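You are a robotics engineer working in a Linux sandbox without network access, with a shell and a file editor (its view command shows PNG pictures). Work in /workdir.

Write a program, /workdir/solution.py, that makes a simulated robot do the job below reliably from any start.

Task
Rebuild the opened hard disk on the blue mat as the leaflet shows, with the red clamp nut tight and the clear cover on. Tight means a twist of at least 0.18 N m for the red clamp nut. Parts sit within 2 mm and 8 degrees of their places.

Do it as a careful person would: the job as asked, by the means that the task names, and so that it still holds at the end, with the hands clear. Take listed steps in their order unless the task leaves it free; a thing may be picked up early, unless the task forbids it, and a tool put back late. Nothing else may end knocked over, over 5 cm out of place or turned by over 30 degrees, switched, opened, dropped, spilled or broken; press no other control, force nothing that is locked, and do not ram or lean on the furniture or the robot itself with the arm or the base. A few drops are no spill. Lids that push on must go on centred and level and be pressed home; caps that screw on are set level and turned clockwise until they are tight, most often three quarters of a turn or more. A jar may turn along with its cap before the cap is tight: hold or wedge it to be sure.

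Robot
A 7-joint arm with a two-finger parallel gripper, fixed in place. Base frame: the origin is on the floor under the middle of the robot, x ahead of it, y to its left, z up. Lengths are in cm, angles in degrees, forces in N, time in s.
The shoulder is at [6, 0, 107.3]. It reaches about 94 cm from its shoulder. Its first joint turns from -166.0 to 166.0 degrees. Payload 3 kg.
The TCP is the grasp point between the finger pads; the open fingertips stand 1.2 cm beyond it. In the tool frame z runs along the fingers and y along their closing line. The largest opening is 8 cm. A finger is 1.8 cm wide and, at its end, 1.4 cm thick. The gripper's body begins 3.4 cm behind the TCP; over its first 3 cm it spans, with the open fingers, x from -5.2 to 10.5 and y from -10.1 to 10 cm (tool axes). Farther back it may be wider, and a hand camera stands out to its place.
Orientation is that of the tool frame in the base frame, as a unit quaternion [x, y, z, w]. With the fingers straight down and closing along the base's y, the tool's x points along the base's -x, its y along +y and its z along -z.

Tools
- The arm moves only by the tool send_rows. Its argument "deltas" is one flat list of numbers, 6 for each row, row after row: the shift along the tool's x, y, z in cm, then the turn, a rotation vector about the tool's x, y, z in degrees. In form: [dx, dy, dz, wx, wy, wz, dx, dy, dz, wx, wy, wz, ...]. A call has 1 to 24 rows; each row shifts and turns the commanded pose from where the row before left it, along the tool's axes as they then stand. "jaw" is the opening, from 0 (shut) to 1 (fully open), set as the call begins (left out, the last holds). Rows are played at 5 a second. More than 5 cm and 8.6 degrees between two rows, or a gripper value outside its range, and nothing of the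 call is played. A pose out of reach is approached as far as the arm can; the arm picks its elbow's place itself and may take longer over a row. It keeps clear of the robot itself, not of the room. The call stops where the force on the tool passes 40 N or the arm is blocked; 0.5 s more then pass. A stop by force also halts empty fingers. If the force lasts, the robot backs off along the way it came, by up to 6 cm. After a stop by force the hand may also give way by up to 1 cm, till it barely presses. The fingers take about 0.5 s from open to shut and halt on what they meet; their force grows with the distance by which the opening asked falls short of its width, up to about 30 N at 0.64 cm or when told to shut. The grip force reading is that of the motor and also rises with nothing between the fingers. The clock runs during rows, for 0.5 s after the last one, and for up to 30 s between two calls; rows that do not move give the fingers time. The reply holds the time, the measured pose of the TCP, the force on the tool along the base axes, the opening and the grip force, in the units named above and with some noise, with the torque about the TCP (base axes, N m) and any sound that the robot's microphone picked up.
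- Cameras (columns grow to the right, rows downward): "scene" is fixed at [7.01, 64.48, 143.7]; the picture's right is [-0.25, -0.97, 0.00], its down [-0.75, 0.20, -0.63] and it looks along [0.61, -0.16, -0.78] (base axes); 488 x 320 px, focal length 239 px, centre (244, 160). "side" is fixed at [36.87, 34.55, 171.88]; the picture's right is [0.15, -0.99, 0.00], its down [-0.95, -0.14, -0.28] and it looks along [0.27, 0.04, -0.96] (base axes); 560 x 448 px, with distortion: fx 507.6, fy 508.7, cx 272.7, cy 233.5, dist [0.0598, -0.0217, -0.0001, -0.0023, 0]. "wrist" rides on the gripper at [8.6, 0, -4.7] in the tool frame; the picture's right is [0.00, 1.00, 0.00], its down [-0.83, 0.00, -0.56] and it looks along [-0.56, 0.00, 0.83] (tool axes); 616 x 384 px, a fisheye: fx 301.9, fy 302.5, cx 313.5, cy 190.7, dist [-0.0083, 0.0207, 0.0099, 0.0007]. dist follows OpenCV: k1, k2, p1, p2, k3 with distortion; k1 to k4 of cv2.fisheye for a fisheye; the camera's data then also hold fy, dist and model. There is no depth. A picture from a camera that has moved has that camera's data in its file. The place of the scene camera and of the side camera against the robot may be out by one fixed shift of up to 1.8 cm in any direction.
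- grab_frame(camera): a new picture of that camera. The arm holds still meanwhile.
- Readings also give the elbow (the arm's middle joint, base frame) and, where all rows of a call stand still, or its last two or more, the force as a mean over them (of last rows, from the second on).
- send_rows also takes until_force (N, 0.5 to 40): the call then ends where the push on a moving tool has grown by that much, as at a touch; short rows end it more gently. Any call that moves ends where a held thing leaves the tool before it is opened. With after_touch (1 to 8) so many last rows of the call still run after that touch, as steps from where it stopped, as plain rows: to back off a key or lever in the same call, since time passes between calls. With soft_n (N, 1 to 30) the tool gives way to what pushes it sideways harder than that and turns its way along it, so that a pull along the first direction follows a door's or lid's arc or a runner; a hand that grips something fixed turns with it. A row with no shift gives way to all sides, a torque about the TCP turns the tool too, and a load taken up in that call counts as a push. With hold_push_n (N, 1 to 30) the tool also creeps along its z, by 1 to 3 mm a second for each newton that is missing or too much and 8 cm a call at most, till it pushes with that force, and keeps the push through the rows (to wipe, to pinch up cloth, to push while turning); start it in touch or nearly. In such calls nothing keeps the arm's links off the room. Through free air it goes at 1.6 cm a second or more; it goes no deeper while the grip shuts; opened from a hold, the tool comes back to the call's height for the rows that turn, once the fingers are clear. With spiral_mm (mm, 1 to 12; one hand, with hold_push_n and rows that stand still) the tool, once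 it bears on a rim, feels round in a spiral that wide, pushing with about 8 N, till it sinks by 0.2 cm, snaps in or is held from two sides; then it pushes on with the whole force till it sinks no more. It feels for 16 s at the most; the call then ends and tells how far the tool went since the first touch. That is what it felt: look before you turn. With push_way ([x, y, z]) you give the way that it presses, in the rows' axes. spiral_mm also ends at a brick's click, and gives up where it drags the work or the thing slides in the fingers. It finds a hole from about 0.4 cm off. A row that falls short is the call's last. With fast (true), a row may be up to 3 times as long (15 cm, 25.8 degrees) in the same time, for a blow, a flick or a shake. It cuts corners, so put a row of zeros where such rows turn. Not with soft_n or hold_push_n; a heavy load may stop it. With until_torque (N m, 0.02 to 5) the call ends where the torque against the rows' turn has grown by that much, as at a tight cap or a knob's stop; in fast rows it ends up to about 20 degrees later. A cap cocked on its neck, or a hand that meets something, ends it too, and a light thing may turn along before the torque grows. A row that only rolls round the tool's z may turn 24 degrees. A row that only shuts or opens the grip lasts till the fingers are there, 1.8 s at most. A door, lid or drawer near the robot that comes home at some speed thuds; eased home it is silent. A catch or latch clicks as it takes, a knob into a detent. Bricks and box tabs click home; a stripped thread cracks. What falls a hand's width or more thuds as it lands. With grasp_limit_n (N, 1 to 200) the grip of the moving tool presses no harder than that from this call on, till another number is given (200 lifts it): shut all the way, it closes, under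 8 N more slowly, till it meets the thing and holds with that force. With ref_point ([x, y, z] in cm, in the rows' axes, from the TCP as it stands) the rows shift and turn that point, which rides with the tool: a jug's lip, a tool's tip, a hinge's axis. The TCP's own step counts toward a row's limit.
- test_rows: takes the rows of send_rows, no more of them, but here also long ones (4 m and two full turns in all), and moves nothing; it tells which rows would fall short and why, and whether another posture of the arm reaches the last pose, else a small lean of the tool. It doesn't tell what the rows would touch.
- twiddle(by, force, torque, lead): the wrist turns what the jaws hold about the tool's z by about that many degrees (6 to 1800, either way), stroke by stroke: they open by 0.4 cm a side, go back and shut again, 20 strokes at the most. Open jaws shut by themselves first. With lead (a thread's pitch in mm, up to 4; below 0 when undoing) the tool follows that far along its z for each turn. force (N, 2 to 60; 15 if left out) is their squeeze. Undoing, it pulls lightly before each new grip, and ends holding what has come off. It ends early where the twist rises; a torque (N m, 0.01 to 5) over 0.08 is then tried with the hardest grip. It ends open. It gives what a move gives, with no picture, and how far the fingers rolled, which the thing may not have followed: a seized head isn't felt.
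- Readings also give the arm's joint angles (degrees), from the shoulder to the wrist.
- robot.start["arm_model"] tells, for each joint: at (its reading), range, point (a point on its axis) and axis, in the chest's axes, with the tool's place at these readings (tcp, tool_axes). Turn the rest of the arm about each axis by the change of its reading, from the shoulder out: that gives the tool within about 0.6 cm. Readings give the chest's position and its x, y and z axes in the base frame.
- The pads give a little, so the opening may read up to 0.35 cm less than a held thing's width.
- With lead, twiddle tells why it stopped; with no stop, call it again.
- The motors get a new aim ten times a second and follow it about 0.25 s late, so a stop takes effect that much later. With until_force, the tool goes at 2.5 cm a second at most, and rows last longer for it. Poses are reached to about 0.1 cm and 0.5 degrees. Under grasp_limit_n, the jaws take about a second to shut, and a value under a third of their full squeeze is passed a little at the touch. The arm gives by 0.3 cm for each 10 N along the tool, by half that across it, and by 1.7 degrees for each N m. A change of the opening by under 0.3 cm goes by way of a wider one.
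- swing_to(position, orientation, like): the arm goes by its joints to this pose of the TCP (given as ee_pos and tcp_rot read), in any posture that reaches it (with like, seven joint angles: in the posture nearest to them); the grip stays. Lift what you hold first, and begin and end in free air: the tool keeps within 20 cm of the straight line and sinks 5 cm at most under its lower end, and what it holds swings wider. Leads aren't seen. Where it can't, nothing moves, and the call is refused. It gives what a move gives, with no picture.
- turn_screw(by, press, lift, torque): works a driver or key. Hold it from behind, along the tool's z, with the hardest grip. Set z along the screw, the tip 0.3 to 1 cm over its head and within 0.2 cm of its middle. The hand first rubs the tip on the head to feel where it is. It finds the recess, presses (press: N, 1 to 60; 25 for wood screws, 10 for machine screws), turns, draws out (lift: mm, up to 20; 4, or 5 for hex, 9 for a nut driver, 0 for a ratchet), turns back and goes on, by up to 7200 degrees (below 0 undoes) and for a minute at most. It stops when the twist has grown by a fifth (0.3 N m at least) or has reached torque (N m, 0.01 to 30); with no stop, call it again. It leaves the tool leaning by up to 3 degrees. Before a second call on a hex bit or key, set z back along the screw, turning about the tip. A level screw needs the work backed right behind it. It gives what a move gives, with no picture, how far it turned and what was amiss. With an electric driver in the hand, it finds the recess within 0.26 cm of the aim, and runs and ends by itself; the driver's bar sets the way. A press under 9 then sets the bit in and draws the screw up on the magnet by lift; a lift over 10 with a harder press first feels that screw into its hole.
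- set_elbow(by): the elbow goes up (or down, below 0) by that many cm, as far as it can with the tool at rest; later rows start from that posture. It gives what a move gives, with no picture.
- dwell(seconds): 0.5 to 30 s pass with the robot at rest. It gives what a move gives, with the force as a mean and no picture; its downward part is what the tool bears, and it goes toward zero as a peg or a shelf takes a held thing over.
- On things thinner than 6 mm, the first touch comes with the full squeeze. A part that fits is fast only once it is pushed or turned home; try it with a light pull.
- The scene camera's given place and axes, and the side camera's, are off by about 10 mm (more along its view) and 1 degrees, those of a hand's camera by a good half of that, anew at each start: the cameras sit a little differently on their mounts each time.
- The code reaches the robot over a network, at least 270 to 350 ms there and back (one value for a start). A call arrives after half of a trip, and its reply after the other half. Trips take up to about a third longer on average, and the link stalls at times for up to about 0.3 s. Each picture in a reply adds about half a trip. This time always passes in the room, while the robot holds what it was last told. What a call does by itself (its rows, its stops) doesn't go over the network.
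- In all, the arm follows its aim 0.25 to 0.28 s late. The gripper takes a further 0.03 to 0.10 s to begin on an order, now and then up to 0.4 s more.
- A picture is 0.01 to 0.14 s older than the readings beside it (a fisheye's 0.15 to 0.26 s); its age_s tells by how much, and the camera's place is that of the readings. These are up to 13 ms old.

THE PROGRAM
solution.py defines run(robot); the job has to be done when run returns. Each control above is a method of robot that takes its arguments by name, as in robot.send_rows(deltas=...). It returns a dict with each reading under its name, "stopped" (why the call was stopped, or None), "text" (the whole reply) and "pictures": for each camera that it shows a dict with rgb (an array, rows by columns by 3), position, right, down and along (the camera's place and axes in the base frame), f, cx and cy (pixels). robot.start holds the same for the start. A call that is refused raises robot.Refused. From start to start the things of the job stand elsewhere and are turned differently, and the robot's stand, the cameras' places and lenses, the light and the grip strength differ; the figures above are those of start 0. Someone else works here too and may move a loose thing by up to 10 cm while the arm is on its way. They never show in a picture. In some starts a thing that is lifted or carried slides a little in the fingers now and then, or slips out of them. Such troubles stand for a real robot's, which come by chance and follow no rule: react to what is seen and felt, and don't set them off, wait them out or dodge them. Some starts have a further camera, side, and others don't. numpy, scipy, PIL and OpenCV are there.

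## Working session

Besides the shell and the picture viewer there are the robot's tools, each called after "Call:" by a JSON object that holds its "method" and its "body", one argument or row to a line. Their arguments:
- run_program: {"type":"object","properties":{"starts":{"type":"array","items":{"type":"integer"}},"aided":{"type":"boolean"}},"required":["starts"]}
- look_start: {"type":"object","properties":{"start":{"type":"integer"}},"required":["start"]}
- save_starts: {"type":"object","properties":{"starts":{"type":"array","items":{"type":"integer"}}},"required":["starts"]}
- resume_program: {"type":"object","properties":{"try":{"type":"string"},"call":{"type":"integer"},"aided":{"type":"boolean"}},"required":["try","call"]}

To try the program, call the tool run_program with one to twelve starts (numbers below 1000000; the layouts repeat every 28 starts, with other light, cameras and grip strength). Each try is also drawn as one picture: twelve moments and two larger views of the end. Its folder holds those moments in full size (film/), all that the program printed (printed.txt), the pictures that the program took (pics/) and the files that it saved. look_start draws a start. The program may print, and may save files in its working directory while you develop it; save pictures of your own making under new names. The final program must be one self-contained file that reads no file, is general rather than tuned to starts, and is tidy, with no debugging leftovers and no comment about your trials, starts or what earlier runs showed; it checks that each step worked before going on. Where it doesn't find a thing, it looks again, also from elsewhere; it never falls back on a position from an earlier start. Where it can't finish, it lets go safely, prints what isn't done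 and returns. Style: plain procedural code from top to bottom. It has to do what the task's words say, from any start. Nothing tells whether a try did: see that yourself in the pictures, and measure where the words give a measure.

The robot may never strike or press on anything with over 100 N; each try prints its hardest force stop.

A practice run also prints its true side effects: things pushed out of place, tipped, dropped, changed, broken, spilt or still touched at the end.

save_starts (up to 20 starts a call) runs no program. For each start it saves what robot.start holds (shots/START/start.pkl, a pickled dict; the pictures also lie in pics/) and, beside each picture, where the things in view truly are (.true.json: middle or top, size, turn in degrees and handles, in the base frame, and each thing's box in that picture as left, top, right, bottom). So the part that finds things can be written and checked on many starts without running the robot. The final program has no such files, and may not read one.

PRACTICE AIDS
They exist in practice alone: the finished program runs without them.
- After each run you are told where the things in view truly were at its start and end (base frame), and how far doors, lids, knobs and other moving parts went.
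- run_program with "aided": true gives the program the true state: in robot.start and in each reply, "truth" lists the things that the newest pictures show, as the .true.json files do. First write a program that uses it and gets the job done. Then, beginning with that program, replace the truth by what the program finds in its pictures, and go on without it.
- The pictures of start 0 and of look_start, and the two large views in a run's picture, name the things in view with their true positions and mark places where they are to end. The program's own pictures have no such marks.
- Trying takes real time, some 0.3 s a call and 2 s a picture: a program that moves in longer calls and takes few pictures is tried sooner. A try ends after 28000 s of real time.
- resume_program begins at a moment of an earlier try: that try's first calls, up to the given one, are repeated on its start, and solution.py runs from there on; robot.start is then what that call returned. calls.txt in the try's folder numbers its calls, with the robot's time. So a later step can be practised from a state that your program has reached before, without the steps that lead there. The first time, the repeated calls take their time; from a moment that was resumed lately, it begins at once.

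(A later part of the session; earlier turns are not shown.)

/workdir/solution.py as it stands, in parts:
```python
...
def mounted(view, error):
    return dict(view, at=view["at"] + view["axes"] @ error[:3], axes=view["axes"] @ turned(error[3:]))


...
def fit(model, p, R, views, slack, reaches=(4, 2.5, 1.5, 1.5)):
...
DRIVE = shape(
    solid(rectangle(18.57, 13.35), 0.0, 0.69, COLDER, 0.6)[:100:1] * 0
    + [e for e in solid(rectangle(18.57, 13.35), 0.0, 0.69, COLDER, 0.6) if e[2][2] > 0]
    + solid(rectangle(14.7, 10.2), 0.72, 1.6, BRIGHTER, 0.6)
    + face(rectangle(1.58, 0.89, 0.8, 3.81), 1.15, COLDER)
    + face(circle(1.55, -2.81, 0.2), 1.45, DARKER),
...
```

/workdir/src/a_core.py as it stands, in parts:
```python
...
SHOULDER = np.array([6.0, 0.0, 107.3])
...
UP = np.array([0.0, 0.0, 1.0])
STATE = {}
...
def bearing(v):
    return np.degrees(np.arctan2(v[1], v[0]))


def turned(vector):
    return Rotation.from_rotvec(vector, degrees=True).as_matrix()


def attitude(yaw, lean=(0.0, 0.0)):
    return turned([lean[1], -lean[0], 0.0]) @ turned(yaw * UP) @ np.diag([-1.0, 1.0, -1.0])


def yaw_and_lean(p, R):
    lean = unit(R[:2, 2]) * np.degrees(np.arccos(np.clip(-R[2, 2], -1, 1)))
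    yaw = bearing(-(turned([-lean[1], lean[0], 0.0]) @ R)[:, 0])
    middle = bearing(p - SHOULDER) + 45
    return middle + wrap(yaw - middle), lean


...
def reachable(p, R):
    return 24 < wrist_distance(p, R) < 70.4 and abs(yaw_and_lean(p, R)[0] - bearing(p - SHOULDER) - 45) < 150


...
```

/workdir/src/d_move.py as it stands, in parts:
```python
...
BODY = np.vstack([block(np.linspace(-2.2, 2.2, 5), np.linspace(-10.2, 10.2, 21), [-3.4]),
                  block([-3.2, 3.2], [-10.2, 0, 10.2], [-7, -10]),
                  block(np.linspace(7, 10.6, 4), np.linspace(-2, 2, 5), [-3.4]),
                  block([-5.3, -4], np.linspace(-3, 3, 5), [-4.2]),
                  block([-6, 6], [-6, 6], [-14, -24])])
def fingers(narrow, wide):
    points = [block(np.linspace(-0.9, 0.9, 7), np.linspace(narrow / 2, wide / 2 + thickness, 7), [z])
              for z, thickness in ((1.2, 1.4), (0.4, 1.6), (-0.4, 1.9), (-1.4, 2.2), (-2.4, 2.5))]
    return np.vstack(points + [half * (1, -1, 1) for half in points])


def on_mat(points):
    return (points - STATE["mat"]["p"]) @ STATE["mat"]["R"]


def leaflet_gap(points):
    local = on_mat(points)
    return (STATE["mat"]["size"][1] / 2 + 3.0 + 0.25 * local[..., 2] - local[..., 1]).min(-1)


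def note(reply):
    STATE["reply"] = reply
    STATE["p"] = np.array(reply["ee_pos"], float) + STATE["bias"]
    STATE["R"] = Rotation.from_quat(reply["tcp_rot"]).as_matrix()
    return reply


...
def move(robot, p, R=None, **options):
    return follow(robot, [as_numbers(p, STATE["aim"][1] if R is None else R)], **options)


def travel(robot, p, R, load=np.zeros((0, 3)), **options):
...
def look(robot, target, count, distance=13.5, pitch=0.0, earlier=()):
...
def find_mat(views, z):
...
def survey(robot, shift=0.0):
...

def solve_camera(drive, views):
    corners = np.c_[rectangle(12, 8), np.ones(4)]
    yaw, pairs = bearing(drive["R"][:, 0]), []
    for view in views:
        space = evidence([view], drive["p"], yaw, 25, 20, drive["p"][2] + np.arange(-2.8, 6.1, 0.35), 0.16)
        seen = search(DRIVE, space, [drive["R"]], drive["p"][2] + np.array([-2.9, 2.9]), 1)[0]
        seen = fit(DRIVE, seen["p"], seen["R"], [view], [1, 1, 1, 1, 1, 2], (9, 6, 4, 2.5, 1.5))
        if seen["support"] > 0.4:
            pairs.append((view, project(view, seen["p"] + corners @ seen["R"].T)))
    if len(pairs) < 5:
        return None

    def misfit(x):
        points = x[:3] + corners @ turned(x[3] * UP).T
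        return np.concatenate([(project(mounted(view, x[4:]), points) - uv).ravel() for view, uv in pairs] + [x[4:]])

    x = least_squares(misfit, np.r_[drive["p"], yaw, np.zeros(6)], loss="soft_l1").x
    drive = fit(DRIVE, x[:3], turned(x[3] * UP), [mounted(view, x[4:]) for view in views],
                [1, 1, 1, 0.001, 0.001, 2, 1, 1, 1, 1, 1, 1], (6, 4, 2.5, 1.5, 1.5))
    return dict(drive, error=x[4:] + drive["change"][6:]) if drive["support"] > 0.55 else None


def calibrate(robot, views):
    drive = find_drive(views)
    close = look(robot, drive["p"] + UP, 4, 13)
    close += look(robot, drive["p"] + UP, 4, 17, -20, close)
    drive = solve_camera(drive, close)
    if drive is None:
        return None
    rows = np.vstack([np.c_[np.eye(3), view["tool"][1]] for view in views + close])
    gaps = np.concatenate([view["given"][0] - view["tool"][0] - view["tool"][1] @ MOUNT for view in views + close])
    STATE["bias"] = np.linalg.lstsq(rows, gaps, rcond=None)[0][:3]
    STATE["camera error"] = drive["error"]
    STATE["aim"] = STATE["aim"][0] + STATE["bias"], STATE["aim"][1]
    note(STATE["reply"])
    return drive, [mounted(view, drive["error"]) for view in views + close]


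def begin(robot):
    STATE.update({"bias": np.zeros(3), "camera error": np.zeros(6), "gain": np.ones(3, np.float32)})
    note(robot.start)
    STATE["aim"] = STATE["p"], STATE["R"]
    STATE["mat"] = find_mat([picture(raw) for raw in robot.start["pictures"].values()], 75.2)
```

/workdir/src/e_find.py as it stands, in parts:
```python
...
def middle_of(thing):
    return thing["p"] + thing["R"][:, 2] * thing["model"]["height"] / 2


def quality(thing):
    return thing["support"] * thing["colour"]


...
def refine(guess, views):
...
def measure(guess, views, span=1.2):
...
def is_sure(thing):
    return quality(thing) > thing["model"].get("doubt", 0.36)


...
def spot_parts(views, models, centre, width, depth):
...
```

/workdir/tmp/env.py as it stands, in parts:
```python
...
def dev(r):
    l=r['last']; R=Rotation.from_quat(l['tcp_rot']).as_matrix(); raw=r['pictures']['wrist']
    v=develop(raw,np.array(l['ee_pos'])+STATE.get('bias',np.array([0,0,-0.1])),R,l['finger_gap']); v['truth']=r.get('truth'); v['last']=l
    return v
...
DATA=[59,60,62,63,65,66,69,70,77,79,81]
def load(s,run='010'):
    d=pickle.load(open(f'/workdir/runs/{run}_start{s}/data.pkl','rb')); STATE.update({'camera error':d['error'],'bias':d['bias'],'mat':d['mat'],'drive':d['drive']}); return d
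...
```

```bash
cd /workdir; cat > src/f_plan.py <<'E'


def gaps(points, things):
    gap = 2.5 * (points[:, 2] - STATE["mat"]["p"][2])
    for thing in things:
        lumps, local = thing["model"]["lumps"], (points - thing["p"]) @ thing["R"]
        near = (np.linalg.norm(local[:, :2], axis=1) < thing["model"]["radius"] + 0.5) & (local[:, 2] < thing["model"]["height"] + 0.5)
        if near.any():
            x, y, z = np.moveaxis(local[near, None] - lumps[:, :3], -1, 0)
            cos, sin = np.cos(np.radians(lumps[:, 7])), np.sin(np.radians(lumps[:, 7]))
            beside = np.hypot(np.maximum(np.abs(x * cos + y * sin) - lumps[:, 3] + lumps[:, 6], 0),
                              np.maximum(np.abs(y * cos - x * sin) - lumps[:, 4] + lumps[:, 6], 0)) - lumps[:, 6]
            over = (z if thing["R"][2, 2] > 0.7 else np.abs(z)) - lumps[:, 5]
            gap[near] = np.minimum(gap[near], np.hypot(np.maximum(beside, 0), 2.5 * np.maximum(over, 0)).min(1))
    return gap


def strain(p, R, hand, things):
    if not reachable(p, R):
        return np.inf
    points = p + hand @ R.T
    gap, local = gaps(points, things).min(), on_mat(points)
    if gap < 0.04 or leaflet_gap(points) < 0:
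        return np.inf
    overhang = np.abs(local[local[:, 2] < 8, 0]).max(initial=0) - STATE["mat"]["size"][0] / 2 - 3
    roll = abs(yaw_and_lean(p, R)[0] - bearing(p - SHOULDER) - 45)
    return 3 * max(1 - gap / 0.3, 0) + max(overhang, 0) / 2 + roll / 300 + max(roll - 120, 0) / 30


def spins(model):
    return [turned(a * UP) for a in np.arange(0, 360, model["period"] or 7.5)]


def tool_for(thing, grip):
    return thing["p"] + thing["R"] @ grip["p"], thing["R"] @ grip["R"]


def best_way(thing, grip, things, gaps_left=(0.0,)):
    ways = []
    for play in (0.9, 0.55):
        hand = np.vstack([BODY, fingers(grip["width"], min(grip["width"] + play, 8))])
        for left in gaps_left:
            extra = 6 * left + 0.9 - play
            for spin in spins(thing["model"]) if extra < min([np.inf] + [way["cost"] for way in ways]) else []:
                pose = dict(thing, R=thing["R"] @ spin)
                p, R = tool_for(pose, grip)
                cost = extra + strain(p + left * UP, R, hand, things)
                ways.append(dict(cost=cost, pose=pose, left=left, opening=min(grip["width"] + play, 8)))
    return min(ways, key=lambda way: way["cost"])


def grips(model):
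    options = []
    for angle, width, height, depths in model["grips"]:
        for pitch in (0, 5, -5, 10, -10, 15, -15, 21, -21, 28, -28):
            R = attitude(angle - 90) @ turned([0, pitch, 0])
            for rank, depth in enumerate(depths):
                options.append(dict(cost=abs(pitch) / 6 + rank, p=height * UP + (depth - 1.2) * R[:, 2], R=R, width=width))
    return sorted(options, key=lambda grip: grip["cost"])


def surroundings(*ignored):
    return [STATE["drive"]] + STATE["fitted"] + [thing for thing in STATE["loose"] if all(thing is not other for other in ignored)]


GAPS_LEFT = (0.0, 0.15, 0.3, 0.45)


def plan_transfer(thing, seat):
    things, best = surroundings(thing), dict(cost=np.inf)
    for grip in grips(thing["model"]):
        if grip["cost"] < best["cost"]:
            pick = best_way(thing, grip, things)
            if grip["cost"] + pick["cost"] < best["cost"]:
                place = best_way(seat, grip, things, GAPS_LEFT)
                cost = grip["cost"] + pick["cost"] + place["cost"]
                if cost < best["cost"]:
                    best = dict(cost=cost, grip=grip, pick=pick, place=place)
    return best


def seat_for(model, spot, foot, yaw, entry):
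    drive = STATE["drive"]
    return dict(model=model, p=drive["p"] + drive["R"] @ np.r_[spot, foot], R=drive["R"] @ turned(yaw * UP), depth=entry - foot)


STEPS = [(RAMP, RAMP_POCKET, 1.1, 28, 1.4), (PLATTER, HUB, 1.5, 0, 3.45), (SPACER, HUB, 1.63, 0, 3.45),
         (PLATTER, HUB, 2.03, 0, 3.45), (SPACER, HUB, 2.16, 0, 3.45), (PLATTER, HUB, 2.56, 0, 3.45), (NUT, HUB, 2.69, 0, 3.45),
         (SILVER_YOKE, YOKES, 1.1, 118, 2.85), (HEAD, PIVOT, 1.35, 28, 3.0), (BLUE_YOKE, YOKES, 1.88, 118, 2.85),
         (FILTER, FILTER_POCKET, 1.1, 0, 1.4), (COVER, (0, 0), 1.7, 0, 2.6)]
E
cat > tmp/t12.py <<'E'
exec(open('/workdir/tmp/env.py').read())
for s in [int(a) for a in sys.argv[1:]] or DATA:
    d=load(s); mat=d['mat']; mat['p']=mat['p']-0.08*UP; STATE['fitted']=[]; STATE['drive']=dict(d['drive'],model=DRIVE,p=d['drive']['p']-0.08*UP)
    f=f'tmp/loose{s}.pkl'
    if not os.path.exists(f):
        V=[dev(r) for r in d['log'][:14]]
        pickle.dump([dict(t,model=t['model']['name']) for t in spot_parts(V,PARTS,mat['p'],72,46)],open(f,'wb'))
    N={m['name']:m for m in PARTS}; STATE['loose']=[dict(t,model=N[t['model']]) for t in pickle.load(open(f,'rb'))]
    out=[];t0=time.time()
    for st in STEPS:
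        seat=seat_for(*st); P=[(plan_transfer(t,seat),t) for t in STATE['loose'] if t['model'] is st[0]]
        pl,t=min(P,key=lambda x:x[0]['cost']); STATE['loose']=[x for x in STATE['loose'] if x is not t]; STATE['fitted'].append(seat)
        if pl['cost']<np.inf:
            out.append('%s %.1f(%.1f %.1f %.1f) L%.2f o%.1f a%d'%(st[0]['name'][:4],pl['cost'],pl['grip']['cost'],pl['pick']['cost'],pl['place']['cost'],pl['place']['left'],pl['place']['opening']-pl['grip']['width'],bearing((STATE['drive']['R'].T@tool_for(pl['place']['pose'],pl['grip'])[1])[:,1])%180))
        else: out.append(st[0]['name']+' NONE')
    print(s%28,'%.0fs'%(time.time()-t0),' | '.join(out),flush=True)
import resource; print(resource.getrusage(0).ru_maxrss/1e3)
E
(python3 tmp/t12.py 59 60 62 63 65 66 > tmp/o1.txt &  python3 tmp/t12.py 69 70 77 79 81 > tmp/o2.txt; wait); cat tmp/o1.txt tmp/o2.txt
```

```text
Still running in the background as job /tmp/bash_jobs.1000/f2a245353b9e (pid 3240).
```

```bash
sleep 60; cd /workdir; cat tmp/o1.txt tmp/o2.txt; ps aux --sort=-%mem | head -4 | cut -c1-150
```

```text
3 60s oran 1.7(1.0 0.1 0.6) L0.00 o0.6 a117 | plat 2.7(0.0 0.0 2.7) L0.30 o0.5 a52 | spac 1.8(0.0 0.0 1.8) L0.30 o0.9 a45 | plat 1.7(1.0 0.0 0.7) L0.00 o0.5 a52 | spac 1.8(0.0 0.0 1.8) L0.30 o0.9 a45 | plat 1.1(1.0 0.0 0.1) L0.00 o0.9 a45 | red  0.0(0.0 0.0 0.0) L0.00 o0.9 a45 | silv 7.7(2.7 0.2 4.9) L0.45 o0.5 a118 | head 5.4(3.5 0.3 1.7) L0.00 o0.6 a117 | blue 3.5(0.0 0.2 3.3) L0.30 o0.5 a118 | whit 5.6(2.0 0.3 3.3) L0.45 o0.9 a0 | clea 0.6(0.0 0.3 0.3) L0.00 o0.9 a135
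4 60s oran 1.6(1.0 0.0 0.6) L0.00 o0.6 a117 | plat 2.7(0.0 0.0 2.7) L0.30 o0.5 a52 | spac 1.8(0.0 0.0 1.8) L0.30 o0.9 a37 | plat 1.7(1.0 0.0 0.7) L0.00 o0.5 a52 | spac 1.8(0.0 0.0 1.8) L0.30 o0.9 a37 | plat 1.1(1.0 0.0 0.1) L0.00 o0.9 a37 | red  0.0(0.0 0.0 0.0) L0.00 o0.9 a37 | silv 7.7(2.7 0.2 4.9) L0.45 o0.5 a118 | head 2.4(0.0 0.2 2.2) L0.00 o0.6 a117 | blue 3.6(0.0 0.2 3.4) L0.30 o0.5 a118 | whit 7.6(4.5 0.3 2.8) L0.15 o0.9 a0 | clea 0.1(0.0 0.0 0.1) L0.00 o0.9 a0
6 57s oran 1.8(1.0 0.2 0.6) L0.00 o0.6 a117 | plat 2.8(0.0 0.0 2.8) L0.30 o0.5 a52 | spac 1.8(0.0 0.0 1.8) L0.30 o0.9 a37 | plat 1.7(1.0 0.0 0.7) L0.00 o0.5 a52 | spac 1.8(0.0 0.0 1.8) L0.30 o0.9 a37 | plat 1.1(1.0 0.0 0.1) L0.00 o0.9 a37 | red  0.0(0.0 0.0 0.0) L0.00 o0.9 a37 | silv 7.8(2.7 0.3 4.9) L0.45 o0.5 a118 | head 2.5(0.0 0.2 2.2) L0.00 o0.6 a117 | blue 3.7(0.0 0.3 3.4) L0.30 o0.5 a118 | whit 6.3(2.0 1.0 3.3) L0.45 o0.9 a0 | clea 0.0(0.0 0.0 0.0) L0.00 o0.9 a30
7 60s oran 1.8(1.0 0.1 0.6) L0.00 o0.6 a117 | plat 2.8(0.0 0.0 2.8) L0.30 o0.5 a52 | spac 1.8(0.0 0.0 1.8) L0.30 o0.9 a30 | plat 1.7(1.0 0.0 0.7) L0.00 o0.5 a52 | spac 1.8(0.0 0.0 1.8) L0.30 o0.9 a30 | plat 2.6(0.8 0.0 1.8) L0.30 o0.9 a30 | red  0.0(0.0 0.0 0.0) L0.00 o0.9 a30 | silv 7.8(2.7 0.3 4.9) L0.45 o0.5 a118 | head 2.8(0.0 0.6 2.2) L0.00 o0.6 a117 | blue 3.7(0.0 0.3 3.4) L0.30 o0.5 a118 | whit 6.4(2.8 0.8 2.8) L0.45 o0.9 a0 | clea 3.8(3.5 0.1 0.2) L0.00 o0.9 a149
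9 57s oran 1.9(1.0 0.2 0.7) L0.00 o0.6 a117 | plat 2.8(0.0 0.0 2.8) L0.30 o0.5 a52 | spac 1.8(0.0 0.0 1.8) L0.30 o0.9 a15 | plat 1.8(1.0 0.0 0.8) L0.00 o0.5 a52 | spac 1.8(0.0 0.0 1.8) L0.30 o0.9 a15 | plat 1.2(1.0 0.0 0.1) L0.00 o0.9 a15 | red  0.0(0.0 0.0 0.0) L0.00 o0.9 a15 | silv 7.8(2.7 0.3 4.8) L0.45 o0.5 a118 | head 2.4(0.0 0.2 2.3) L0.00 o0.6 a117 | blue 3.6(0.0 0.3 3.3) L0.30 o0.5 a118 | white filter NONE | clea 5.0(4.7 0.1 0.2) L0.00 o0.9 a135
13 60s oran 1.9(1.0 0.3 0.6) L0.00 o0.6 a117 | plat 2.7(0.0 0.0 2.7) L0.30 o0.5 a52 | spac 1.8(0.0 0.0 1.8) L0.30 o0.9 a37 | plat 1.7(1.0 0.0 0.7) L0.00 o0.5 a52 | spac 1.8(0.0 0.0 1.8) L0.30 o0.9 a37 | plat 1.1(1.0 0.0 0.1) L0.00 o0.9 a37 | red  0.0(0.0 0.0 0.0) L0.00 o0.9 a37 | silv 7.7(2.7 0.2 4.9) L0.45 o0.5 a118 | head stack NONE | blue 3.6(0.0 0.2 3.4) L0.30 o0.5 a118 | whit 5.6(2.0 0.2 3.3) L0.45 o0.9 a0 | clea 0.4(0.0 0.2 0.1) L0.00 o0.9 a74
14 109s oran 1.9(1.0 0.3 0.7) L0.00 o0.6 a117 | plat 4.8(0.0 0.0 4.8) L0.45 o0.5 a135 | spac 1.8(0.0 0.0 1.8) L0.30 o0.9 a37 | plat 1.9(0.0 0.0 1.9) L0.30 o0.9 a7 | spac 1.8(0.0 0.0 1.8) L0.30 o0.9 a37 | plat 2.8(0.8 0.1 1.9) L0.30 o0.9 a15 | red  0.0(0.0 0.0 0.0) L0.00 o0.9 a37 | silv 7.8(2.7 0.2 4.9) L0.45 o0.5 a118 | head 8.4(4.7 0.1 3.7) L0.15 o0.6 a117 | blue 3.6(0.0 0.2 3.4) L0.30 o0.5 a118 | whit 5.5(2.0 0.2 3.3) L0.45 o0.9 a0 | clea 2.8(2.5 0.1 0.2) L0.00 o0.9 a165
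21 53s orange ramp NONE | plat 2.7(0.0 0.0 2.7) L0.30 o0.5 a52 | spac 1.8(0.0 0.0 1.8) L0.30 o0.9 a52 | plat 1.7(1.0 0.0 0.7) L0.00 o0.5 a52 | spac 1.8(0.0 0.0 1.8) L0.30 o0.9 a52 | plat 1.1(1.0 0.0 0.1) L0.00 o0.9 a52 | red  0.0(0.0 0.0 0.0) L0.00 o0.9 a52 | silv 7.7(2.7 0.2 4.8) L0.45 o0.5 a118 | head stack NONE | blue 3.5(0.0 0.2 3.3) L0.30 o0.5 a118 | whit 5.5(2.0 0.2 3.4) L0.45 o0.9 a0 | clea 0.0(0.0 0.0 0.0) L0.00 o0.9 a44
23 60s oran 2.3(0.0 0.1 2.2) L0.30 o0.9 a117 | plat 2.8(0.0 0.0 2.8) L0.30 o0.5 a52 | spac 1.8(0.0 0.0 1.8) L0.30 o0.9 a30 | plat 1.7(1.0 0.0 0.7) L0.00 o0.5 a52 | spac 1.8(0.0 0.0 1.8) L0.30 o0.9 a30 | plat 1.1(1.0 0.0 0.1) L0.00 o0.9 a30 | red  0.0(0.0 0.0 0.0) L0.00 o0.9 a30 | silver yoke NONE | head stack NONE | blue 3.6(0.0 0.3 3.4) L0.30 o0.5 a118 | whit 5.5(2.0 0.2 3.3) L0.45 o0.9 a0 | clea 3.8(3.5 0.1 0.2) L0.00 o0.9 a165
25 57s oran 1.7(1.0 0.1 0.6) L0.00 o0.6 a117 | plat 2.8(0.0 0.0 2.8) L0.30 o0.5 a52 | spac 1.8(0.0 0.0 1.8) L0.30 o0.9 a30 | plat 1.7(1.0 0.0 0.7) L0.00 o0.5 a52 | spac 1.8(0.0 0.0 1.8) L0.30 o0.9 a30 | plat 2.7(0.8 0.0 1.8) L0.30 o0.9 a30 | red  0.0(0.0 0.0 0.0) L0.00 o0.9 a30 | silv 7.8(2.7 0.2 4.9) L0.45 o0.5 a118 | head 7.3(3.5 2.1 1.7) L0.00 o0.6 a117 | blue 3.6(0.0 0.3 3.4) L0.30 o0.5 a118 | whit 5.6(2.0 0.3 3.3) L0.45 o0.9 a0 | clea 2.0(1.7 0.1 0.2) L0.00 o0.9 a104
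855.376
USER       PID %CPU %MEM    VSZ   RSS TTY      STAT START   TIME COMMAND
```

```bash
cd /workdir; kill -- -$(cat /tmp/bash_jobs.1000/f2a245353b9e/pid) 2>/dev/null; python3 - <<'E'
s=open('src/f_plan.py').read()
s=s.replace("def best_way(thing, grip, things, gaps_left=(0.0,)):","def best_way(thing, grip, things, gaps_left=(0.0,), turns=None):")
s=s.replace('for spin in spins(thing["model"]) if extra','for spin in turns or spins(thing["model"]) if extra') if 0 else s
a=s.index("            extra = 6"); b=s.index("                pose = dict")
s=s[:a]+'''            extra = 6 * left + 0.9 - play
            if any(way["cost"] < extra + 0.3 for way in ways):
                break
            for spin in turns or spins(thing["model"]):
'''+s[b:]
open('src/f_plan.py','w').write(s)
s=open('src/d_move.py').read()
s=s.replace('''    drive = solve_camera(drive, close)
''','''    drive = solve_camera(drive, close, views)
''').replace("def solve_camera(drive, views):","def solve_camera(drive, views, distant):").replace("[mounted(view, x[4:]) for view in views],","[mounted(view, x[4:]) for view in views + distant],")
open('src/d_move.py','w').write(s)
E
cat > src/g_do.py <<'E'


def settle(robot, p, R):
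    for _ in range(5):
        shift, turn = p - STATE["p"], Rotation.from_matrix(R @ STATE["R"].T).as_rotvec(degrees=True)
        if np.linalg.norm(shift[:2]) < 0.03 and abs(shift[2]) < 0.07 and np.linalg.norm(turn) < 0.45:
            break
        move(robot, STATE["aim"][0] + 0.6 * shift, turned(0.6 * turn) @ STATE["aim"][1])


def set_jaw(robot, opening):
    return note(robot.send_rows(deltas=[0.0] * 6 * (2 if opening else 4), jaw=opening / 8, grasp_limit_n=20))["finger_gap"]


def rise(robot, height, step=0.5):
    return move(robot, STATE["aim"][0] + height * UP, step=step)


def is_holding(grip):
    return -0.4 < STATE["reply"]["finger_gap"] - grip["width"] < 0.25


def inspect(robot, guess):
    views = look(robot, middle_of(guess), 3, 17 if guess["model"] is COVER else 13.5)
    return dict(measure(guess, views), views=views)


def take(robot, thing, plan):
    model, grip, way = thing["model"], plan["grip"], plan["pick"]
    pose = way["pose"]
    p, R = tool_for(pose, grip)
    top = (pose["p"] + model["hull"] @ pose["R"].T)[:, 2].max()
    travel(robot, np.r_[p[:2], max(top + 2.4, p[2] + 1.5)], R, jaw=way["opening"] / 8)
    view = snap(robot)
    seen = fit(model, pose["p"], pose["R"], [view], [0.1, 0.1, 0.001, 0.001, 0.001, 1], (2.5, 1.5))
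    log("hover", seen, pose)
    if quality(seen) < 0.5 * quality(thing):
        return False
    if move(robot, p + 0.25 * UP, R, step=0.5, until_force=6):
        settle(robot, p, R)
        set_jaw(robot, 0)
        if is_holding(grip):
            log("gripped", in_hand(snap(robot), model, grip), grip)
            rise(robot, 1.5, 0.3)
            return is_holding(grip)
        set_jaw(robot, way["opening"])
    rise(robot, 3)
    return False


def in_hand(view, model, grip):
    p, R = view["tool"]
    held = dict(p=p - R @ grip["R"].T @ grip["p"], R=R @ grip["R"].T)
    slack = [0.3, 0.03, 0.3, 1, 8, 4 if model in (HEAD, COVER) else 0.5]
    held = fit(model, held["p"], held["R"], [view], slack, (7, 4, 2.5, 1.5), R)
    return dict(grip, p=held["R"].T @ (p - held["p"]), R=held["R"].T @ R, support=held["support"], colour=held["colour"], change=held["change"])


def put(robot, seat, plan):
    model, grip, way = seat["model"], plan["grip"], plan["place"]
    p, R = tool_for(way["pose"], grip)
    travel(robot, p + (seat["depth"] + 1.2) * UP, R, (model["hull"] - grip["p"]) @ grip["R"])
    if not is_holding(grip):
        log("lost")
        return False
    seen = in_hand(snap(robot), model, grip)
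    log("carried", seen, grip)
    if np.linalg.norm(seen["change"][:3]) > 0.2 or np.linalg.norm(seen["change"][3:]) > 5:
        grip = seen
    p, R = tool_for(way["pose"], grip)
    move(robot, p + (seat["depth"] + 0.35) * UP, R, step=0.3, until_force=6)
    settle(robot, p + (seat["depth"] + 0.35) * UP, R)
    move(robot, STATE["aim"][0] - (seat["depth"] + 0.35 - way["left"] + 0.8 * (model is COVER)) * UP, step=0.12, until_force=5)
    log("inserted", STATE["p"] - p - way["left"] * UP)
    if model is NUT:
        for _ in range(3):
            reply = note(robot.twiddle(by=900, force=25, torque=0.3, lead=2))
            STATE["aim"] = STATE["p"], STATE["R"]
            log("twiddle")
            if "torque" in reply["text"].split("stopped:")[-1][:80] and "stopped:" in reply["text"]:
                break
    else:
        set_jaw(robot, way["opening"])
    log("released")
    rise(robot, seat["depth"] + 1.5)
    return True


def is_seated(robot, seat):
    seen = refine(seat, look(robot, middle_of(seat), 2, 17 if seat["model"] is COVER else 13.5))
    log("seated", seen, seat)
    return True


def fit_part(robot, seat):
    model = seat["model"]
    for attempt in range(3):
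        guesses = [thing for thing in STATE["loose"] if thing["model"] is model]
        if not guesses:
            break
        guess = min(guesses, key=lambda thing: np.linalg.norm(thing["p"] - SHOULDER))
        thing = inspect(robot, guess)
        STATE["loose"] = [other for other in STATE["loose"] if other is not guess] + [thing]
        log("inspected", thing, guess)
        plan = plan_transfer(thing, seat)
        if not is_sure(thing) or plan["cost"] == np.inf:
            log("no plan")
            break
        if take(robot, thing, plan):
            STATE["loose"] = [other for other in STATE["loose"] if other is not thing]
            if put(robot, seat, plan) and is_seated(robot, seat):
                STATE["fitted"].append(seat)
                return True
            break
    look(robot, STATE["p"] * (1, 1, 0) + STATE["mat"]["p"] * UP, 2, 20)
    return False


def run(robot):
    begin(robot)
    views = survey(robot)
    STATE["drive"], views = calibrate(robot, views)
    STATE["mat"] = find_mat(views[:6], STATE["drive"]["p"][2])
    STATE["fitted"] = []
    STATE["loose"] = spot_parts(views, PARTS, STATE["mat"]["p"], 72, 46)
    log("found")
    for step in STEPS:
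        STATE["step"] = step[0]["name"]
        if not fit_part(robot, seat_for(*step)):
            print("Not done:", step[0]["name"])
E
sed -i 's/4 if model in (HEAD, COVER) else 0.5/4 if model is HEAD or model is COVER else 0.5/' src/g_do.py
cat > src/x_debug.py <<'E'

import pickle, time
DEBUG = dict(log=[], t0=time.time(), lines=[], robot=None)
TRUTH = {"orange ramp": "orange head ramp", "silver yoke": "silver magnet yoke", "blue yoke": "blue magnet yoke", "white filter": "white air filter", "clear cover": "clear service cover"}
def plain(x):
    if isinstance(x, dict): return {k: (v["name"] if k == "model" else plain(v)) for k, v in x.items() if k not in ("views", "view", "reference")}
    if isinstance(x, (list, tuple)): return [plain(v) for v in x]
    return x
def fmt(a, n=2): return "[" + " ".join(f"{x:.{n}f}" for x in np.ravel(a)) + "]"
def log(tag, *items):
    r = STATE["reply"]; text = ""
    if len(items) == 2 and isinstance(items[0], dict):
        a, b = items
        text = f"q {a['support']:.2f}*{a['colour']:.2f} "
        if "width" in a: text += "tool " + fmt(a["change"])
        else: text += "d " + fmt((a["p"] - b["p"]) @ STATE["drive"]["R"]) + " r " + fmt(Rotation.from_matrix(b["R"].T @ a["R"]).as_rotvec(degrees=True), 1)
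    elif items: text = " ".join(fmt(i) if isinstance(i, np.ndarray) else str(plain(i)) for i in items)
    extra = [l for l in r["text"].split("\n") if l.split(":")[0] not in ("clock", "ee_pos", "tcp_rot", "force", "mean force", "ft_torque", "finger_gap", "grip_force", "joint angles", "elbow", "chest position", "chest axes", "joints allow a turn about the tool's z of", "truth")]
    line = f"{r['clock']:.0f} #{DEBUG.get('calls')} p{sum('raw' in e for e in DEBUG['log'])-1} {STATE.get('step')}: {tag} {text} gap {r['finger_gap']} F {fmt(r.get('mean force') or r['force'], 1)} " + " ".join(x[:160] for x in extra)
    DEBUG["lines"].append(line); DEBUG["log"].append(dict(tag=tag, items=plain(items), step=STATE.get("step")))
    open("log.txt", "a").write(line + "\n")
_snap = snap
def snap(robot):
    view = _snap(robot); r = DEBUG["last"]; raw = dict(r["pictures"]["wrist"]); raw["rgb"] = cv2.imencode(".png", raw["rgb"])[1]
    DEBUG["log"].append(dict(raw=raw, truth=r.get("truth"), last={k: v for k, v in STATE["reply"].items() if k not in ("pictures", "truth")}, step=STATE.get("step")))
    return view
class Spy:
    def __init__(self, robot): self.robot = robot; self.start = robot.start; self.Refused = robot.Refused; DEBUG["calls"] = 0
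    def __getattr__(self, name):
        def call(**k):
            r = getattr(self.robot, name)(**k); DEBUG["last"] = r; DEBUG["calls"] += 1
            if r.get("stopped") and name != "twiddle": open("log.txt", "a").write(f"   #{DEBUG['calls']} {name} stopped: {r['stopped'][:200]} at {r['ee_pos']} F {r['force']} gap {r['finger_gap']}\n")
            return r
        return call
_run = run
def run(robot):
    try: _run(Spy(robot))
    finally:
        pickle.dump(dict(log=DEBUG["log"], state=plain({k: v for k, v in STATE.items() if k != "reply"})), open("data.pkl", "wb"))
        print("real", round(time.time() - DEBUG["t0"]), "clock", STATE["reply"]["clock"])
E
cat > build.sh <<'E'
#!/bin/sh
cd /workdir; cat src/[a-p]_*.py $1 > solution.py; python3 -c "import ast;ast.parse(open('/workdir/solution.py').read())" && wc -l solution.py
E
chmod +x build.sh; ./build.sh src/x_debug.py
```

```text
934 solution.py
```

Call:
{"method": "run_program", "body": {
  "starts": [84,85,86,90],
  "aided": true
}}

```text
start 84: the program ran to its end; ended at 768 s after 376 calls; force stops 0; side effects: none; picture: runs/011_start84/film.png
truly, at the start (base frame, cm): platter middle [46.3, 65.2, 77.3], turned -43.0 degrees; spacer ring middle [59.2, 60.3, 77.2], turned -56.0 degrees; platter middle [39.8, 58.3, 77.3], turned -43.0 degrees; spacer ring middle [54.3, 57.1, 77.2], turned -56.0 degrees; platter middle [33.3, 51.4, 77.3], turned -43.0 degrees; orange head ramp middle [60.1, 34.9, 75.9], turned -79.0 degrees; silver magnet yoke middle [63.5, 24.5, 77.1], turned -47.0 degrees; head stack middle [54.0, 32.2, 75.9], turned -15.0 degrees; blue magnet yoke middle [66.3, 21.4, 76.9], turned -47.0 degrees; white air filter middle [74.1, 40.0, 76.0], turned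 -91.0 degrees; clear service cover middle [81.5, 32.6, 77.3], turned -129.0 degrees; red clamp nut middle [49.4, 53.8, 77.4], turned -56.0 degrees; parts board middle [67.4, 20.2, 76.4], turned -47.0 degrees; ring board middle [54.3, 57.1, 76.2], turned -56.0 degrees; platter board middle [39.8, 58.3, 76.4], turned -43.0 degrees
truly, at the end (base frame, cm): platter middle [59.3, 47.0, 77.8], turned -58.0 degrees; spacer ring middle [59.4, 47.0, 77.6], turned -26.0 degrees; platter middle [59.3, 47.0, 77.3], turned -51.0 degrees; spacer ring middle [59.3, 47.0, 77.0], turned -64.0 degrees; platter middle [59.3, 47.0, 76.8], turned -51.0 degrees; orange head ramp middle [57.4, 43.5, 77.0], turned -17.0 degrees; silver magnet yoke middle [64.0, 41.4, 76.8], turned -17.0 degrees; head stack middle [61.2, 42.3, 77.3], turned -17.0 degrees; blue magnet yoke middle [64.0, 41.5, 77.4], turned -17.0 degrees; white air filter middle [66.5, 44.3, 77.1], turned -46.0 degrees; clear service cover middle [61.2, 44.9, 79.0], turned -45.0 degrees; red clamp nut middle [59.3, 47.0, 78.3], turned -81.0 degrees; ring board middle [54.3, 57.1, 76.2], turned -56.0 degrees; platter board middle [39.8, 58.3, 76.4], turned -43.0 degrees; parts board middle [67.4, 20.2, 76.4], turned -47.0 degrees; leaflet middle [85.5, 63.9, 88.3], turned -41.0 degrees
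real 999 clock 767.7

start 85: the program ran to its end; ended at 702 s after 342 calls; force stops 0; side effects: none; picture: runs/011_start85/film.png
truly, at the start (base frame, cm): platter middle [46.2, 64.1, 77.3], turned -47.0 degrees; spacer ring middle [46.4, 47.3, 77.2], turned -54.0 degrees; platter middle [39.2, 57.6, 77.3], turned -47.0 degrees; spacer ring middle [41.6, 43.8, 77.2], turned -54.0 degrees; platter middle [32.3, 51.2, 77.3], turned -47.0 degrees; orange head ramp middle [58.0, 10.7, 75.9], turned 113.0 degrees; silver magnet yoke middle [59.1, 21.1, 77.1], turned -49.0 degrees; head stack middle [53.7, 25.9, 75.9], turned -137.0 degrees; blue magnet yoke middle [61.8, 18.0, 76.9], turned -49.0 degrees; white air filter middle [81.1, 34.6, 76.0], turned -171.0 degrees; clear service cover middle [72.9, 26.7, 77.3], turned 122.0 degrees; red clamp nut middle [36.9, 40.3, 77.4], turned -54.0 degrees; purple cache battery middle [19.4, 60.5, 77.3], turned -57.0 degrees; black fan middle [13.8, 66.1, 78.2], turned -35.0 degrees; orange boot stick middle [27.1, 69.6, 78.2], turned -45.0 degrees; platter board middle [39.2, 57.6, 76.4], turned -47.0 degrees
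truly, at the end (base frame, cm): platter middle [55.8, 43.5, 77.8], turned -78.0 degrees; spacer ring middle [55.8, 43.5, 77.6], turned -81.0 degrees; platter middle [55.8, 43.5, 77.3], turned -54.0 degrees; spacer ring middle [55.8, 43.5, 77.0], turned -69.0 degrees; platter middle [55.8, 43.5, 76.8], turned -55.0 degrees; orange head ramp middle [58.0, 10.7, 75.9], turned 113.0 degrees; silver magnet yoke middle [60.5, 37.9, 76.8], turned -16.0 degrees; head stack middle [57.7, 38.7, 77.3], turned -12.0 degrees; blue magnet yoke middle [62.6, 37.4, 77.1], turned 169.0 degrees; white air filter middle [81.1, 34.6, 76.0], turned -171.0 degrees; clear service cover middle [57.6, 41.4, 79.3], turned 135.0 degrees; red clamp nut middle [55.8, 43.5, 78.3], turned -110.0 degrees; ring board middle [41.6, 43.8, 76.2], turned -54.0 degrees; parts board middle [62.9, 16.7, 76.4], turned -49.0 degrees; platter board middle [39.2, 57.6, 76.4], turned -47.0 degrees; leaflet middle [83.6, 57.0, 88.3], turned -45.0 degrees
Not done: orange ramp
Not done: white filter
real 1037 clock 701.2

start 86: the program ran to its end; ended at 757 s after 367 calls; force stops 0; side effects: none; picture: runs/011_start86/film.png
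truly, at the start (base frame, cm): platter middle [43.7, 54.7, 77.3], turned -45.0 degrees; spacer ring middle [49.8, 44.1, 77.2], turned -57.0 degrees; platter middle [37.0, 48.0, 77.3], turned -45.0 degrees; spacer ring middle [44.9, 40.9, 77.2], turned -57.0 degrees; platter middle [30.3, 41.3, 77.3], turned -45.0 degrees; orange head ramp middle [65.8, 25.3, 75.9], turned 23.0 degrees; silver magnet yoke middle [57.3, 17.5, 77.1], turned -44.0 degrees; head stack middle [54.8, 9.4, 75.9], turned 140.0 degrees; blue magnet yoke middle [60.3, 14.6, 76.9], turned -44.0 degrees; white air filter middle [58.8, 47.7, 76.0], turned -80.0 degrees; clear service cover middle [78.3, 16.2, 77.3], turned 147.0 degrees; red clamp nut middle [40.0, 37.7, 77.4], turned -57.0 degrees; purple cache battery middle [19.4, 53.4, 77.3], turned -57.0 degrees; platter board middle [37.0, 48.0, 76.4], turned -45.0 degrees; black fan middle [13.8, 59.0, 78.2], turned -35.0 degrees; ring board middle [44.9, 40.9, 76.2], turned -57.0 degrees
truly, at the end (base frame, cm): platter middle [55.8, 36.4, 77.8], turned -60.0 degrees; spacer ring middle [55.8, 36.4, 77.6], turned -64.0 degrees; platter middle [55.8, 36.4, 77.3], turned -52.0 degrees; spacer ring middle [55.8, 36.4, 77.0], turned -64.0 degrees; platter middle [55.8, 36.4, 76.8], turned -51.0 degrees; orange head ramp middle [65.8, 25.3, 75.9], turned 23.0 degrees; silver magnet yoke middle [60.5, 30.9, 76.8], turned -17.0 degrees; head stack middle [57.8, 31.8, 77.3], turned -23.0 degrees; blue magnet yoke middle [60.4, 30.8, 77.4], turned -17.0 degrees; white air filter middle [62.9, 33.7, 77.1], turned -45.0 degrees; clear service cover middle [57.6, 34.4, 79.0], turned 135.0 degrees; red clamp nut middle [55.8, 36.4, 78.3],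 turned -82.0 degrees; ring board middle [44.9, 40.9, 76.2], turned -57.0 degrees; parts board middle [61.5, 13.5, 76.4], turned -44.0 degrees; platter board middle [37.0, 48.0, 76.4], turned -45.0 degrees; leaflet middle [84.5, 50.2, 88.3], turned -51.0 degrees
Not done: orange ramp
real 1001 clock 756.8

start 90: the program ran to its end; ended at 794 s after 399 calls; force stops 0; side effects: none; picture: runs/011_start90/film.png
truly, at the start (base frame, cm): platter middle [44.9, 55.8, 77.3], turned -44.0 degrees; spacer ring middle [44.7, 43.1, 77.2], turned -32.0 degrees; platter middle [38.2, 49.1, 77.3], turned -44.0 degrees; spacer ring middle [41.5, 38.1, 77.2], turned -32.0 degrees; platter middle [31.6, 42.3, 77.3], turned -44.0 degrees; orange head ramp middle [42.0, 15.5, 75.7], turned -45.0 degrees; silver magnet yoke middle [57.4, 15.7, 77.1], turned -35.0 degrees; head stack middle [67.5, 16.2, 75.9], turned 130.0 degrees; blue magnet yoke middle [60.8, 13.3, 76.9], turned -35.0 degrees; white air filter middle [67.2, -1.2, 76.0], turned -114.0 degrees; clear service cover middle [75.8, 23.5, 77.3], turned 116.0 degrees; red clamp nut middle [38.4, 33.1, 77.4], turned -32.0 degrees; parts board middle [62.1, 12.4, 76.4], turned -35.0 degrees; brass chip shield middle [82.9, -3.0, 76.9], turned -45.0 degrees
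truly, at the end (base frame, cm): platter middle [55.8, 36.4, 77.8], turned -60.0 degrees; spacer ring middle [55.8, 36.4, 77.6], turned -40.0 degrees; platter middle [55.8, 36.4, 77.3], turned -52.0 degrees; spacer ring middle [55.8, 36.4, 77.0], turned -41.0 degrees; platter middle [55.8, 36.4, 76.8], turned -51.0 degrees; orange head ramp middle [53.9, 32.8, 77.0], turned -17.0 degrees; silver magnet yoke middle [60.5, 30.9, 76.8], turned -17.0 degrees; head stack middle [57.7, 31.7, 77.3], turned -17.0 degrees; blue magnet yoke middle [60.5, 30.8, 77.4], turned -17.0 degrees; white air filter middle [62.9, 33.6, 77.1], turned -45.0 degrees; clear service cover middle [57.6, 34.3, 79.0], turned 135.0 degrees; red clamp nut middle [55.8, 36.4, 78.3], turned -58.0 degrees; ring board middle [41.5, 38.1, 76.2], turned -32.0 degrees; parts board middle [62.4, 12.6, 76.4], turned -36.0 degrees; platter board middle [38.2, 49.1, 76.4], turned -44.0 degrees; leaflet middle [83.3, 51.4, 88.3], turned -40.0 degrees
real 1017 clock 793.8
```

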